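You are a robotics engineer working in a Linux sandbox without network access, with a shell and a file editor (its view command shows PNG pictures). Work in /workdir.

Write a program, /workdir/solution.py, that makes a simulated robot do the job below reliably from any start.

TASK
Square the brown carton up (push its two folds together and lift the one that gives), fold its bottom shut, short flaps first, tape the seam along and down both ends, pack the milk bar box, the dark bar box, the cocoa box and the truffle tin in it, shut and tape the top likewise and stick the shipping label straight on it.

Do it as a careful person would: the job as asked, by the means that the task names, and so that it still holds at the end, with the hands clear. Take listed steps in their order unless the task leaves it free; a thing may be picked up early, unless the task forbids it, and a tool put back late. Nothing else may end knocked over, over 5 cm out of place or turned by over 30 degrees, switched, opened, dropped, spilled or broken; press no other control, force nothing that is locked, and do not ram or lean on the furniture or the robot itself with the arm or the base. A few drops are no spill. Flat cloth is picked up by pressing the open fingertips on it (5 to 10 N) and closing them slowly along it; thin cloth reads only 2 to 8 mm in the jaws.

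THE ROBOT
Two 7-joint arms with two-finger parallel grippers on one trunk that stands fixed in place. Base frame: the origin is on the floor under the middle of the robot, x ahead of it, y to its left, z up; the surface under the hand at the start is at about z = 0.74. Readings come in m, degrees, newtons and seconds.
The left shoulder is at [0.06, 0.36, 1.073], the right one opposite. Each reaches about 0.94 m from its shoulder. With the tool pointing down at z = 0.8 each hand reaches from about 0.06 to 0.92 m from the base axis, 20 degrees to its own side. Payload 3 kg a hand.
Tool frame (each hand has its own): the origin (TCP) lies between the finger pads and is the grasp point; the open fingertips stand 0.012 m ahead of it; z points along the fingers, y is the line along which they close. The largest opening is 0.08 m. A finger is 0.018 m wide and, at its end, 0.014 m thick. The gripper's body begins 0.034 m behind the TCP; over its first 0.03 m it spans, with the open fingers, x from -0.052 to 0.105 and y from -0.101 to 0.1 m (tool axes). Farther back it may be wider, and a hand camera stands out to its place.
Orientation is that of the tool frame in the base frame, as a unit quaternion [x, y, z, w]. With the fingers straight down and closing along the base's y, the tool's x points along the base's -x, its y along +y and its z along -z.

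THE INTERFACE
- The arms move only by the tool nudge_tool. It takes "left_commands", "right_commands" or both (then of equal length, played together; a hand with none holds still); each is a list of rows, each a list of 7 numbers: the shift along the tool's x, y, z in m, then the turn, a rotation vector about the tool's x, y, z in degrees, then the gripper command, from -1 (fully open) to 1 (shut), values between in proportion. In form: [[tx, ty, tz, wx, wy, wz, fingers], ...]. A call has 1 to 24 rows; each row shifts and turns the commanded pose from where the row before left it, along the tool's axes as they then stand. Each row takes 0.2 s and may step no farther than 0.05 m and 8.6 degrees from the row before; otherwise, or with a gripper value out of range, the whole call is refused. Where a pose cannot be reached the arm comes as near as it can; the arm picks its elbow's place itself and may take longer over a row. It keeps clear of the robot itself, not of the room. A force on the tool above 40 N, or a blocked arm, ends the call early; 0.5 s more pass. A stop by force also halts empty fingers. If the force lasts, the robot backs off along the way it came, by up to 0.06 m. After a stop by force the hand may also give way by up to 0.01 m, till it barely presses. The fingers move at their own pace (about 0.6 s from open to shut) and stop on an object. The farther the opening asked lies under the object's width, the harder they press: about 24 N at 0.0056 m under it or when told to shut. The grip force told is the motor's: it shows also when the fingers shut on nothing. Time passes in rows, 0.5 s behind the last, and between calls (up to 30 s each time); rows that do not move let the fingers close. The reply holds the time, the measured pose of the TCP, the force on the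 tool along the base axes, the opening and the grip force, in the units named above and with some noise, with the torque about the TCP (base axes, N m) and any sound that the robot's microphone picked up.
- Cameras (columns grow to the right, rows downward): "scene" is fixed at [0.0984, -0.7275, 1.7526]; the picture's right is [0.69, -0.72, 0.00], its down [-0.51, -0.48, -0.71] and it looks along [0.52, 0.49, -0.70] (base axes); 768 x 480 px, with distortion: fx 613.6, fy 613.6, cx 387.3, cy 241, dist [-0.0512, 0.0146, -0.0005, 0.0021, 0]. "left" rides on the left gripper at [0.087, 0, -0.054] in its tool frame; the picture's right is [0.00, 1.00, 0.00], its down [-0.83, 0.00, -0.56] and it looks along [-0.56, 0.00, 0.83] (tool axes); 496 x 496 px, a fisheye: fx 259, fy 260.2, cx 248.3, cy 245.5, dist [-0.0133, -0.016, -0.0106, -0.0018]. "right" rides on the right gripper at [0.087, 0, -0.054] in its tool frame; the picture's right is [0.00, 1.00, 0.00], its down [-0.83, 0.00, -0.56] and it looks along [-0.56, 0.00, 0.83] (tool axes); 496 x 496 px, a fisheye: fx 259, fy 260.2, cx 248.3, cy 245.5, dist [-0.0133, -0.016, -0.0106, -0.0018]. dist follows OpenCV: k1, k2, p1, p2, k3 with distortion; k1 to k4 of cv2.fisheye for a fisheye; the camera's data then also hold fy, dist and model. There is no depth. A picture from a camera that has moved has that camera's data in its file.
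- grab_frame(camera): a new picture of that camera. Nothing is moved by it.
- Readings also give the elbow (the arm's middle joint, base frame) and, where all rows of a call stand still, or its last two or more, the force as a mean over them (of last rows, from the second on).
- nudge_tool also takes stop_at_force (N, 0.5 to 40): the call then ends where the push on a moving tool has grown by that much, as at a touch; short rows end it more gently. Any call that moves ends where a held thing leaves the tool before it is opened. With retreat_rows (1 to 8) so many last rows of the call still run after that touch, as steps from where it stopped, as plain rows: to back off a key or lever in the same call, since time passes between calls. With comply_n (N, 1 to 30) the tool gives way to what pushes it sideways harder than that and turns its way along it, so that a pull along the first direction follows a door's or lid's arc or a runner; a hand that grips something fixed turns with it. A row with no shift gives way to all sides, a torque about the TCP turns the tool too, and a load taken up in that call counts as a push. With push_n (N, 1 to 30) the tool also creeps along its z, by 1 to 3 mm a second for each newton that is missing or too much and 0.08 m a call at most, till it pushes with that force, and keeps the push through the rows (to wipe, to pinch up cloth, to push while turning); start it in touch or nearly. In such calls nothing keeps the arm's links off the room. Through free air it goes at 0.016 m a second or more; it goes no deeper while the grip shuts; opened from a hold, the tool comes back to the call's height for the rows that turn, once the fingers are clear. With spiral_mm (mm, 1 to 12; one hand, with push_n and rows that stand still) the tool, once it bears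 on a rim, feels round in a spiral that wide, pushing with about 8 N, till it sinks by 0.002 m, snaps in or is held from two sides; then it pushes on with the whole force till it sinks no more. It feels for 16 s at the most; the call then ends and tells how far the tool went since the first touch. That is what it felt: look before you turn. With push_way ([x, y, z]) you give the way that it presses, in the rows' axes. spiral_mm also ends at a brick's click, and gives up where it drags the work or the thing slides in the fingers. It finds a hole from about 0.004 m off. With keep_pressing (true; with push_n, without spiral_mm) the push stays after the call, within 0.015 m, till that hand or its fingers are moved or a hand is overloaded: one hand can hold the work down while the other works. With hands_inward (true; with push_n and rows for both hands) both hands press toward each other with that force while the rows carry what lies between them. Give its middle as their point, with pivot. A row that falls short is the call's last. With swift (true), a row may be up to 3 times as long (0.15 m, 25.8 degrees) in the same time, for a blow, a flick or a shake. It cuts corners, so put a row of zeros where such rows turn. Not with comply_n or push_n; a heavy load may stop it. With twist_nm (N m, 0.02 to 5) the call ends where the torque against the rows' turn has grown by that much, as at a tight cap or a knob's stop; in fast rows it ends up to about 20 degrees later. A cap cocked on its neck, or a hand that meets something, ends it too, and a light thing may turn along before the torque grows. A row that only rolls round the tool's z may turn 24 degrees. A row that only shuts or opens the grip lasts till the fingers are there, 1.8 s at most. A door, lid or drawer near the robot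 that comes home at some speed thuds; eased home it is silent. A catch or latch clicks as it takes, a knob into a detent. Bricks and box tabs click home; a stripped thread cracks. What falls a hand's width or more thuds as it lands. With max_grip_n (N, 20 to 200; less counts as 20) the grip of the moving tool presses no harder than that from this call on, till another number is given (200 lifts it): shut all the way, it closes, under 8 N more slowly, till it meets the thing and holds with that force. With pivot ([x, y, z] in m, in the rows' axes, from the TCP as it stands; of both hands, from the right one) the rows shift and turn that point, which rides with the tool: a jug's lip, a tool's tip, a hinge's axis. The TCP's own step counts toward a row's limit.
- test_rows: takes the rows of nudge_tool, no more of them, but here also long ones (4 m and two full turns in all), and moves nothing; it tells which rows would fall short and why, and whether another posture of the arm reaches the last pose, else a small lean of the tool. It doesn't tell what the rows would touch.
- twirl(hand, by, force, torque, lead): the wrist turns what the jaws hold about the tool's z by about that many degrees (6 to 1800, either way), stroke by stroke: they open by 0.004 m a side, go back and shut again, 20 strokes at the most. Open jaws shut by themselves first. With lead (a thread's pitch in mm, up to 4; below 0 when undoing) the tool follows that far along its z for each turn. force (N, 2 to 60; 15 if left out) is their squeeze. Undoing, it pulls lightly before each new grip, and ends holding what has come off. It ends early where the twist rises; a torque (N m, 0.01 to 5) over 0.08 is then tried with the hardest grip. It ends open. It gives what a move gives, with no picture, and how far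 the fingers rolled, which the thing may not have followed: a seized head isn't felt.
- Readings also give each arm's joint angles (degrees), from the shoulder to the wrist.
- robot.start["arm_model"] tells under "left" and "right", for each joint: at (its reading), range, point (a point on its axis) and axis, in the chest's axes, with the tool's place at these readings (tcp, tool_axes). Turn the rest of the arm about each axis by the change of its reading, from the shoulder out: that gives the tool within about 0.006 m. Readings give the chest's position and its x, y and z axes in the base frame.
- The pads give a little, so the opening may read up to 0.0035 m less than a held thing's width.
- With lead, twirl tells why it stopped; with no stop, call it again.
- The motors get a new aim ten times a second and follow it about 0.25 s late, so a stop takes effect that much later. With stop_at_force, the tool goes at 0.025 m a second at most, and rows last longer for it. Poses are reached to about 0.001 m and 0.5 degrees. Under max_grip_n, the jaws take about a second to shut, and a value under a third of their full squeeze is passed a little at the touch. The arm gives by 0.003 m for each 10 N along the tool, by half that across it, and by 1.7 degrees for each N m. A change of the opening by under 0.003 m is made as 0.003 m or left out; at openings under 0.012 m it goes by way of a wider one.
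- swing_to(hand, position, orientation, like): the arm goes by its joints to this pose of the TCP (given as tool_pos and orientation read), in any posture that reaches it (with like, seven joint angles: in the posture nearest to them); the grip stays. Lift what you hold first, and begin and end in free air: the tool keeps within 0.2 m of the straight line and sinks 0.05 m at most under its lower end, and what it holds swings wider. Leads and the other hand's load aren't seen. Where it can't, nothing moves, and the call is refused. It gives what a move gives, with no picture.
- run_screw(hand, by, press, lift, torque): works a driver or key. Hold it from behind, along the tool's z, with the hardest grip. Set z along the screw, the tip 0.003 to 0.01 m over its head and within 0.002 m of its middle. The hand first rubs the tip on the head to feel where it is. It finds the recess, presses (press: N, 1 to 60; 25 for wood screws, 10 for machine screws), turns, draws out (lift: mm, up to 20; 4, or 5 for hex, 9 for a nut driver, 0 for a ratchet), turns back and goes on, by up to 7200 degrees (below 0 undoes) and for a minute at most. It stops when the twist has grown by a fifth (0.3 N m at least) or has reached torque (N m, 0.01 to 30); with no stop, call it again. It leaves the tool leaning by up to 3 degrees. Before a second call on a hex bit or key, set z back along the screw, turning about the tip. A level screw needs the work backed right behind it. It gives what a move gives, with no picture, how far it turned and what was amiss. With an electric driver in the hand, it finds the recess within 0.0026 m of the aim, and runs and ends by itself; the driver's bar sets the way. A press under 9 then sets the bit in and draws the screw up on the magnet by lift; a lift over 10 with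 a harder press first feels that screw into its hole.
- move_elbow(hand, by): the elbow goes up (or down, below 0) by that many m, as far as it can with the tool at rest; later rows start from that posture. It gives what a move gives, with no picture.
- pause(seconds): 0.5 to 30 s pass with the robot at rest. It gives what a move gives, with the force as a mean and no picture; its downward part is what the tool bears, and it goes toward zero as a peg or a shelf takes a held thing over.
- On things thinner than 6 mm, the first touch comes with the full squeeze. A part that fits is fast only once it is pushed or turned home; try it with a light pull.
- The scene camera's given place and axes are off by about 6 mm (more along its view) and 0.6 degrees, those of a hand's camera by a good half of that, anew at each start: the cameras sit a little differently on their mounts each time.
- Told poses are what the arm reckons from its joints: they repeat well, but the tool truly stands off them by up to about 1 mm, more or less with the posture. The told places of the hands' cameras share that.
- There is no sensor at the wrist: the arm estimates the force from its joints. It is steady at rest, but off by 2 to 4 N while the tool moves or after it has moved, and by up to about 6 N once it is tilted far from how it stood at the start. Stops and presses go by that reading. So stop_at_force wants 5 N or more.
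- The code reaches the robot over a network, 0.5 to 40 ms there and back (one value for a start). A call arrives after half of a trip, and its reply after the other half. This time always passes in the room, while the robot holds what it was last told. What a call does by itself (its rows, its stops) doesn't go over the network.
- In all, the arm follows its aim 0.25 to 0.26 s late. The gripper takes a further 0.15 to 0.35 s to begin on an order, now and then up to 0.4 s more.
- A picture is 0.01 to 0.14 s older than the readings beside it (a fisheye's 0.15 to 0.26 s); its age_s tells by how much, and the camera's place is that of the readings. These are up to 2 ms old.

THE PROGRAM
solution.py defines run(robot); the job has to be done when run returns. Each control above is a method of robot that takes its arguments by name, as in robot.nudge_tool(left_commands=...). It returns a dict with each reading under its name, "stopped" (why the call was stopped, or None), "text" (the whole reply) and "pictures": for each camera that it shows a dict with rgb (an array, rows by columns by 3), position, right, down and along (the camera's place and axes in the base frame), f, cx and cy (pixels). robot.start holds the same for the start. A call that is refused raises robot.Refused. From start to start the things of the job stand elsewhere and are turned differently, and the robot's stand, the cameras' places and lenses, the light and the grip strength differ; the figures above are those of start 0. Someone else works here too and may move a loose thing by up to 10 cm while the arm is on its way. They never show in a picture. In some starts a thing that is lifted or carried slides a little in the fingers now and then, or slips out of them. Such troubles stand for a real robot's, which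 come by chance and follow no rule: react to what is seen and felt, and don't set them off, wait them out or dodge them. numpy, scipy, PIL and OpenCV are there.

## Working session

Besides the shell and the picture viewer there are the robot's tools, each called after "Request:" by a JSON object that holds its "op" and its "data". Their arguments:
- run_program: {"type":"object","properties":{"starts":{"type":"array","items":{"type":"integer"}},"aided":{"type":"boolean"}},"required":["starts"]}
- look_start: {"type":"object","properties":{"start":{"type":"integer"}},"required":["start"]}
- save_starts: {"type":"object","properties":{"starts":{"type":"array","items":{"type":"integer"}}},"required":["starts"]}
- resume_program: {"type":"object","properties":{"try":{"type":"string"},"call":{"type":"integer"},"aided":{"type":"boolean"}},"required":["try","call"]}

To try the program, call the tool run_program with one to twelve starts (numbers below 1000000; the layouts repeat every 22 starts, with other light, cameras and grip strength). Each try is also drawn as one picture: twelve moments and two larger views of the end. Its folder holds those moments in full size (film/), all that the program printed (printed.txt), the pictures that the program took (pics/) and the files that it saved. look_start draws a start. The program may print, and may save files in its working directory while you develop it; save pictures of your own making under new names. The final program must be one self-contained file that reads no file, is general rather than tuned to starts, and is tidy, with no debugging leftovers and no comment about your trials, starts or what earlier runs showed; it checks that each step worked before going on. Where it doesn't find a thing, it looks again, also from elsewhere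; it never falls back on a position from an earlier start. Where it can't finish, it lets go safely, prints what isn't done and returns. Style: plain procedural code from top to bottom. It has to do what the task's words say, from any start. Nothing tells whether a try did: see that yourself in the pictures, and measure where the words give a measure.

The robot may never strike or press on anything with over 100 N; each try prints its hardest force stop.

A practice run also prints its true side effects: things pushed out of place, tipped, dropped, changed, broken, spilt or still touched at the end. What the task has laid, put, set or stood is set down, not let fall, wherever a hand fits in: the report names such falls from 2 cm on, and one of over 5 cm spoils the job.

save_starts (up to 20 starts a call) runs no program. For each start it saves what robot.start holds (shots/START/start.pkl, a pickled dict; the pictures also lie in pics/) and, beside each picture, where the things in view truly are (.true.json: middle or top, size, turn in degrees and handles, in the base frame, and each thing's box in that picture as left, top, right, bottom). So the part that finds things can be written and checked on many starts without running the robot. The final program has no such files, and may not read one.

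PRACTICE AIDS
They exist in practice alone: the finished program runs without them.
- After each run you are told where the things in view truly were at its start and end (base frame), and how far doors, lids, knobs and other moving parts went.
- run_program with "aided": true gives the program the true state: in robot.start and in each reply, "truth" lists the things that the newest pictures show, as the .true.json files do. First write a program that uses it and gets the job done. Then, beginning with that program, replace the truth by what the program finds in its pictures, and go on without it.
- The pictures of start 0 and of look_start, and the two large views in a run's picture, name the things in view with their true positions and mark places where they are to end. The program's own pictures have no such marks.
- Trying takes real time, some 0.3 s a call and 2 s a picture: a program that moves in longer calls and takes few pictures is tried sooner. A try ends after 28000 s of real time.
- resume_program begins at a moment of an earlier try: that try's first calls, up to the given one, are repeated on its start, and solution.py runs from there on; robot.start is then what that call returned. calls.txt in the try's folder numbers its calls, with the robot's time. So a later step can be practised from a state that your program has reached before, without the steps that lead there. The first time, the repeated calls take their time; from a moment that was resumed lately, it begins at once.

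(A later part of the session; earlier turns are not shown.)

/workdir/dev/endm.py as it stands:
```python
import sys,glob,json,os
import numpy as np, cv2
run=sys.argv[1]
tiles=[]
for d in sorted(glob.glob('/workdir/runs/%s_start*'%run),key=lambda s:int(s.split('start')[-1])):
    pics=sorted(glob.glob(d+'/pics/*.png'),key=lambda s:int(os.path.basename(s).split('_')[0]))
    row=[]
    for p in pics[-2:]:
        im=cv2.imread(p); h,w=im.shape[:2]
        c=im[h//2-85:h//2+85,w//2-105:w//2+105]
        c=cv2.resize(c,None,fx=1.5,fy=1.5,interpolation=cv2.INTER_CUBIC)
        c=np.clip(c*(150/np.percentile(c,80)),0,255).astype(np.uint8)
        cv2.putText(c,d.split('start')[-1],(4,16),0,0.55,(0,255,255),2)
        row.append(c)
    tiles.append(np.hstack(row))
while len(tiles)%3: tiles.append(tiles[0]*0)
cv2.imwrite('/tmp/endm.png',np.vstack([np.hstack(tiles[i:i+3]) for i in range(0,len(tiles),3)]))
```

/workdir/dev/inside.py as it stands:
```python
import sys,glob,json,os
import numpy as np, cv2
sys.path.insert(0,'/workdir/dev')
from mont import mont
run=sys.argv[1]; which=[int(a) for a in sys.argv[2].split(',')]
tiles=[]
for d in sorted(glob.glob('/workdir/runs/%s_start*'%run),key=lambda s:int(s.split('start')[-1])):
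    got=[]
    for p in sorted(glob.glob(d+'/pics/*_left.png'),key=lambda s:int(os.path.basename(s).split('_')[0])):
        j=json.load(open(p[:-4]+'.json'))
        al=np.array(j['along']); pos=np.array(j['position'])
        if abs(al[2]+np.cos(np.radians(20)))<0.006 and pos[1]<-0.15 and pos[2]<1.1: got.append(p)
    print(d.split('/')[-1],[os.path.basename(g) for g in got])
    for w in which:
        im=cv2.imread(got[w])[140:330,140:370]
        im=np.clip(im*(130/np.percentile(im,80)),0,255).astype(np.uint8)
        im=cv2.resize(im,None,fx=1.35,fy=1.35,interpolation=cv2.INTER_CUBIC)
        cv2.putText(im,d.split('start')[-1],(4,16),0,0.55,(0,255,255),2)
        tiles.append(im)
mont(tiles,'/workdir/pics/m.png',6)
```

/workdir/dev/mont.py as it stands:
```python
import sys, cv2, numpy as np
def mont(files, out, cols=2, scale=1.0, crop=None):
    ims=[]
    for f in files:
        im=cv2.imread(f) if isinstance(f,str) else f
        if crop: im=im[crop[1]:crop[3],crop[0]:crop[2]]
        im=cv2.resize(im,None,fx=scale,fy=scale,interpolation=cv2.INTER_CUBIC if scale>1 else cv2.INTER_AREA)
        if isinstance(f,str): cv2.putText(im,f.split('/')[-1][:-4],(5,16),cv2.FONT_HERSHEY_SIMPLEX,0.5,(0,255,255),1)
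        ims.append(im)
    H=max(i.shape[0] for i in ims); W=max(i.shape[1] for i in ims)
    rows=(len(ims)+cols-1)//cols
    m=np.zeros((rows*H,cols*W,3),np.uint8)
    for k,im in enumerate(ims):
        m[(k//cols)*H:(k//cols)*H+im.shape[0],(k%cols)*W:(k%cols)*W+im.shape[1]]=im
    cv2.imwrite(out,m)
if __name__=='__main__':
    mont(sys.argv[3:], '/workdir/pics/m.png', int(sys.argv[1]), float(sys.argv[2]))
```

```bash
cd /workdir; grep -n "DEV\|TRUTH\|log(" solution.py; python3 dev/endm.py 115; python3 dev/inside.py 115 -3,-1
```

```text
327:    chroma = -np.diff(np.log(table))
356:            a, b = np.moveaxis(-np.diff(np.log(rgb + 0.05)), 2, 0)
688:        return np.log(red / blue)
115_start104 ['370_left.png', '401_left.png', '432_left.png', '461_left.png']
115_start105 ['482_left.png', '511_left.png', '540_left.png', '569_left.png']
115_start106 ['371_left.png', '401_left.png', '432_left.png', '461_left.png']
115_start107 ['387_left.png', '419_left.png', '449_left.png', '478_left.png']
115_start109 ['424_left.png', '456_left.png', '486_left.png', '516_left.png']
115_start110 ['422_left.png', '451_left.png', '483_left.png', '523_left.png']
115_start111 ['373_left.png', '404_left.png', '433_left.png', '464_left.png']
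115_start112 ['374_left.png', '405_left.png', '437_left.png', '467_left.png']
115_start113 ['403_left.png', '435_left.png', '467_left.png', '496_left.png']
115_start114 ['443_left.png', '473_left.png', '507_left.png', '539_left.png', '566_left.png', '595_left.png']
115_start115 ['420_left.png', '454_left.png', '512_left.png', '542_left.png', '571_left.png']
115_start116 ['408_left.png', '438_left.png', '471_left.png', '506_left.png', '603_left.png']
```

View /tmp/endm.png

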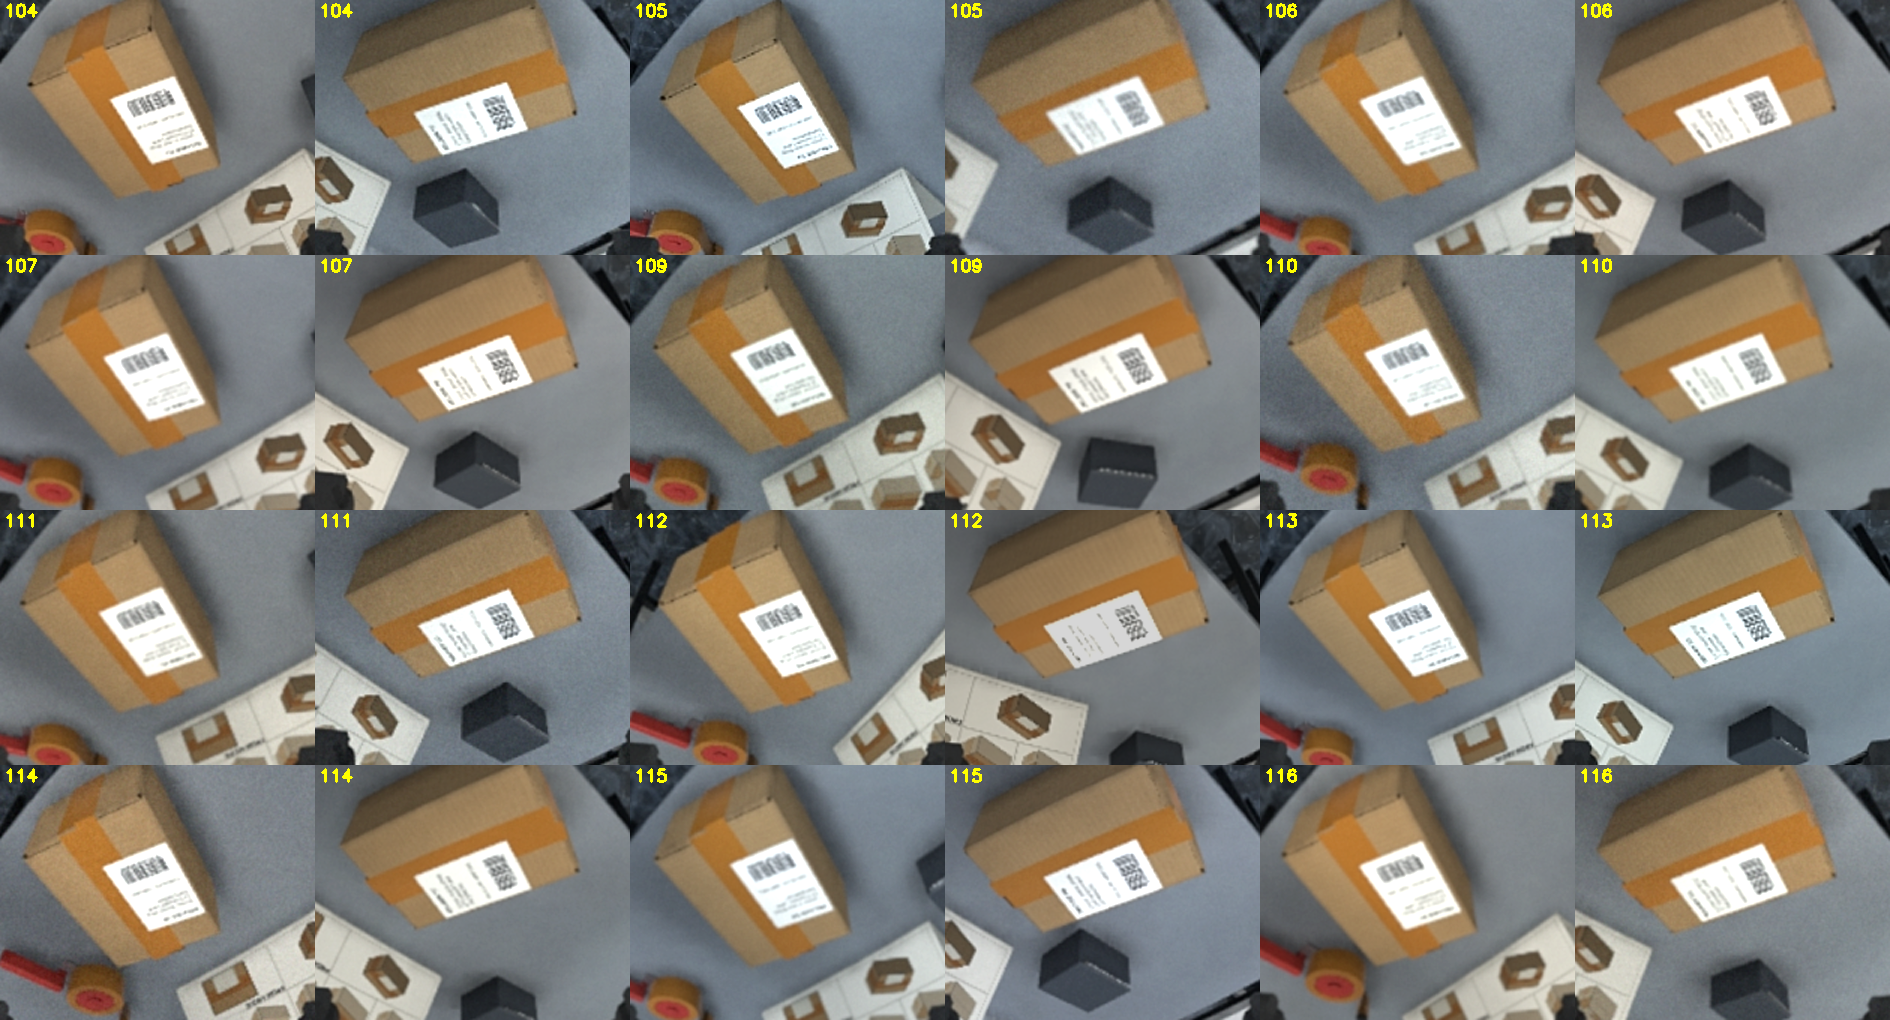

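View /workdir/pics/m.png

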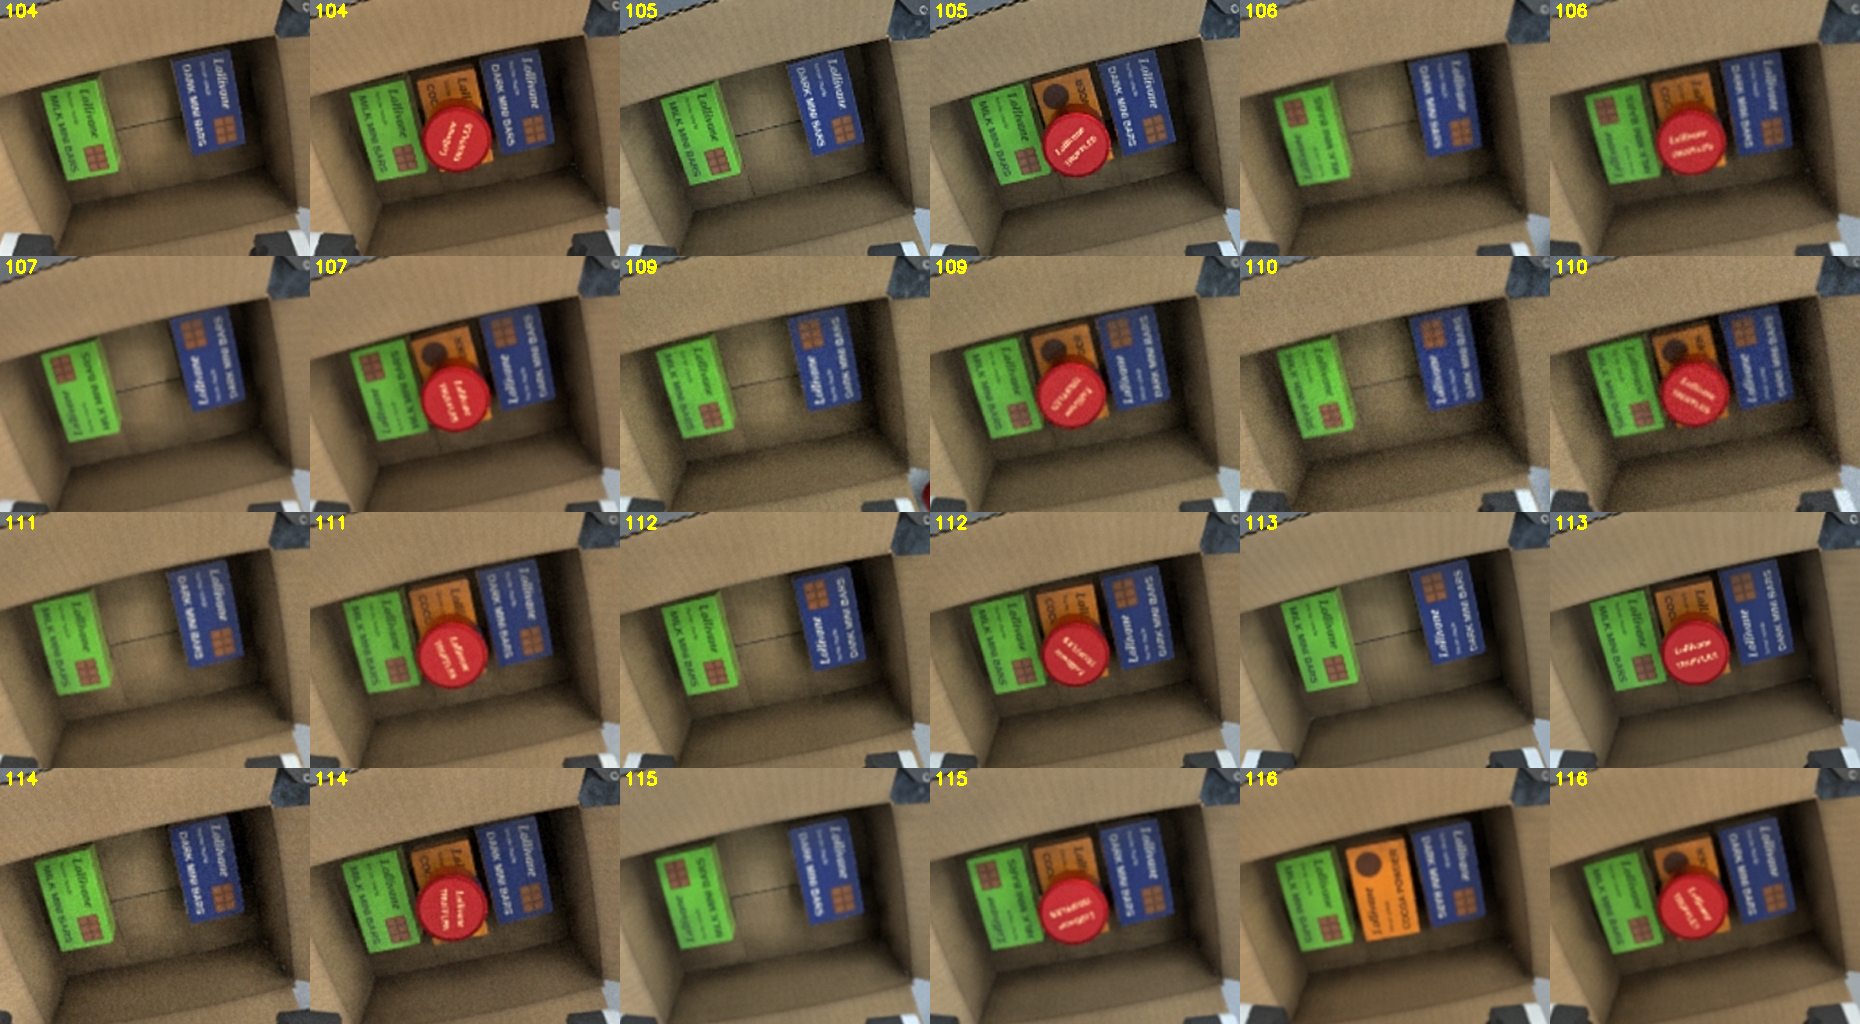

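```bash
cd /workdir && a=$(grep -n "^def tape_way\|^def roller\|^def run_tape\|^def tape_seam\|^def look_at_seam\|^def .*tape\|^def .*seam" solution.py); echo "$a"; s=$(grep -n "^# -* .*tap" solution.py | tail -1 | cut -d: -f1); e=$(grep -n "^def clamp\|^def turn_over" solution.py | head -1 | cut -d: -f1); echo $s $e; grep -n "^# ---" solution.py
```

```text
1282:def roller_pose(run, slope, press):
1304:def run_tape():
1364:def look_at_seam(floored):
1371:def tape_seam():
1060 1385
26:# ---------------------------------------------------------------- poses: (place, axes)
94:# ---------------------------------------------------------------- the arms' kinematics
138:# ---------------------------------------------------------------- moving
257:# ---------------------------------------------------------------- pictures
363:# ---------------------------------------------------------------- fitting shapes to pictures
469:# ---------------------------------------------------------------- what the things look like
527:# ---------------------------------------------------------------- finding the things
694:# ---------------------------------------------------------------- the carton
818:# ---------------------------------------------------------------- squaring the carton up
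1007:# ---------------------------------------------------------------- folding the flaps
1060:# ---------------------------------------------------------------- taping
1383:# ---------------------------------------------------------------- turning the carton over
1468:# ---------------------------------------------------------------- the goods
1794:# ---------------------------------------------------------------- the label
1850:# ---------------------------------------------------------------- the job
```

```bash
cd /workdir && sed -n 1278,1383p solution.py; sed -n 672,693p solution.py
```

```text
    slide, support = fit([picture('left')], 'red', shape, np.zeros(3), vec(0.01, 0.01, 5))
    expect(support > 0.5 and np.linalg.norm(slide[:2]) < 0.009 and abs(slide[2]) < 6, 'the tape gun has slid in the jaws')


def roller_pose(run, slope, press):
    """The hand's pose with the roller pressed on the seam, run from the far top edge, the nose down by slope."""
    radius = 0.012 - press
    turned = 90 * (np.clip(run / CORNER, 0, 1) + np.clip((run - CORNER - SEAM) / CORNER, 0, 1))
    along = np.clip(run - CORNER, 0, SEAM)
    down = max(-run, run - 2 * CORNER - SEAM, 0)
    roller = vec(SEAM / 2 - along + radius * cos(turned), 0, 0.0528 - down + radius * sin(turned))
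    R = rot(Y, slope) @ rot(X, 90)
    return on(on(box_frame(), (roller - R @ ROLLER, R)), GUN_GRASP)


def roll_on(stretch, start, end, slope, press, most, more):
    """Roll over a stretch, and again with more press until its tape is heard to run; returns the press to go on with."""
    for trial in np.arange(press, most + 1e-4, more):
        S['heard'] = ''
        go_one('right', roller_pose(start, slope, trial), roller_pose(end, slope, trial), step=0.004)
        S['bare'] -= set(sorted(S['bare'], key=lambda other: abs(other - stretch - 0.1))[:S['heard'].count('rip')])
        if stretch not in S['bare']:
            return trial
    return press


def run_tape():
    """The left hand holds the flaps shut while the right runs the gun up the far wall, along the seam and down."""
    frame = box_frame()

    def end_hold(height):
        return on(frame, (vec(-0.08, 0, height) + rot(Y, -25) @ vec(0, 0, 0.0158), rot(Y, -25) @ axes(-Z, Y)))

    def side_hold(height, out=0.05):
        R = rot(X, -35) @ axes(-Z, X)
        return on(frame, (vec(-0.03, out, height + 0.005) - 0.012 * R[:, 2], R))

    ready = roller_pose(-0.049, 78, -0.025)
    aside = shifted(ready, frame[1] @ vec(-0.03, -0.2, 0.04))
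    upended = vec(0.72, -0.6, TABLE + 0.23), ready[1]
    carry_gun(upended, GUN_POSTURE)
    go_one('right', aside, step=0.03)
    travel('right', aside, like=GUN_POSTURE)
    go_one('right', shifted(ready, frame[1] @ vec(0, -0.1, 0)), ready, step=0.03)
    settle('right')
    S['jaws']['left'] = 0.08
    check_gun()
    travel('left', end_hold(0.15))
    go_one('left', end_hold(0.11))
    go_one('left', end_hold(0.052), step=0.008)
    S['jaws']['left'] = 0.03
    go_one('left', end_hold(0.052), end_hold(0.047), step=0.001)
    expect(S['at']['left'][0][2] < end_hold(0.061)[0][2], 'the flaps do not go down')
    S['bare'], press = set(range(18)), 0.007
    for i, (start, end) in enumerate(reversed(END_STRETCHES)):
        press = roll_on(i, -end, -start, 78, press, 0.024, 0.003)
    go_one('right', *[roller_pose(run, 78, -0.001) for run in span(-0.004, CORNER + 0.002, 0.003)], step=0.004)
    press = 0.0025
    marks = CORNER + np.linspace(0, SEAM, 13)
    for i, (start, end) in enumerate(zip(marks, marks[1:])):
        press = roll_on(3 + i, start + 0.005, end - 0.005, 70, press, 0.0115, 0.002)
        if i == 3:
            go_one('left', end_hold(0.075), step=0.01)
            S['jaws']['left'] = 0.06
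            go_one('left', shifted(end_hold(0.08), 0.1 * frame[1][:, 1]), side_hold(0.08, 0.09), side_hold(0.06))
            go_one('left', side_hold(0.043), step=0.004)
    edge = CORNER + SEAM
    go_one('right', *[roller_pose(edge - 0.004, slope, -0.002) for slope in span(70, 6, 4)])
    go_one('right', *[roller_pose(run, 6, -0.002) for run in span(edge, edge + CORNER + 0.003, 0.003)])
    press = 0.003
    for i, (start, end) in enumerate(edge + CORNER + END_STRETCHES):
        press = roll_on(15 + i, start, end, 6, press, 0.016, 0.002)
    S['heard'] = ''
    end -= 0.004
    go_one('right', *[roller_pose(end, slope, 0.003) for slope in span(6, 30, 4)])
    for slope in span(34, 58, 4):
        go_one('right', roller_pose(end, slope, 0.003), turn=4)
        if 'snap' in S['heard']:
            break
    away = roller_pose(end, slope, -0.02)
    go_one('right', away, shifted(away, 0.08 * Z), step=0.02)
    go_one('left', side_hold(0.07), step=0.01)
    stand_by('left')
    go_one('right', shifted(roller_pose(edge, 70, -0.06), frame[1] @ vec(0.05, -0.2, 0)), upended)


def look_at_seam(floored):
    """The stretches that show no tape, on top of the carton as it stands before or after being turned over."""
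    frame = upright(S['box']['place'], TABLE + centre_height(floored))
    aim_camera('left', frame[0], S['box']['place'][2] - 27, 42, 0.45)
    return bare_stretches(picture('left'), frame)


def tape_seam():
    rest = S['gun_home'] if S['box']['floored'] else gun_parking()
    if S['bare'] or not gun_lies_at(rest, 0.03, 20):
        take_gun()
        if S['bare']:
            run_tape()
        lay_gun(rest)
    look_at_carton(flaps=vec(90, 90, 90, 90))
    S['bare'] = S['bare'] & {0, 1, 2} | look_at_seam(S['box']['floored'])
    expect(not S['bare'], 'the tape does not hold all along')


# ---------------------------------------------------------------- turning the carton over
def find_stuck_label(views, guess):
    places = places_in(guess[0] + vec(-0.09, 0.09), guess[1] + vec(-0.09, 0.09), range(-90, 90, 10))
    return locate(views, 'white', label_shape(TABLE + 0.105), guess, places)[0]


def share_inside(view, name):
    """The share of the carton's inside that shows a good's colour."""
    points = grid(span(-0.1, 0.1, 0.005), span(-0.065, 0.065, 0.005), [0.0])
    return share([view], GOOD_TINTS[name], placed(box_frame(), points))


def bare_stretches(view, frame):
    """The stretches of the seam and the near wall whose colour is no deeper than that of the board beside them."""
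    def depth(across):
        pixels = project(view, placed(frame, spots[:, None] + across[:, None] * Y))
        red, blue = (sample(view['rgb'][..., i], pixels).mean(1) + 0.05 for i in (0, 2))
        return np.log(red / blue)

    spots = np.array([(SEAM * (5.5 - i) / 12, 0, 0.0528) for i in range(12)] + [(-0.114, 0, 0.042 - 0.018 * i) for i in range(3)])
    return set(3 + np.flatnonzero(depth(span(-0.014, 0.014, 0.004)) - depth(span(0.036, 0.06, 0.004)) < 0.28))
```

```bash
cd /workdir; cmp solution.py /tmp/solution_115.py && cp solution.py dev/solution_115.py && echo same
```

```text
same
```

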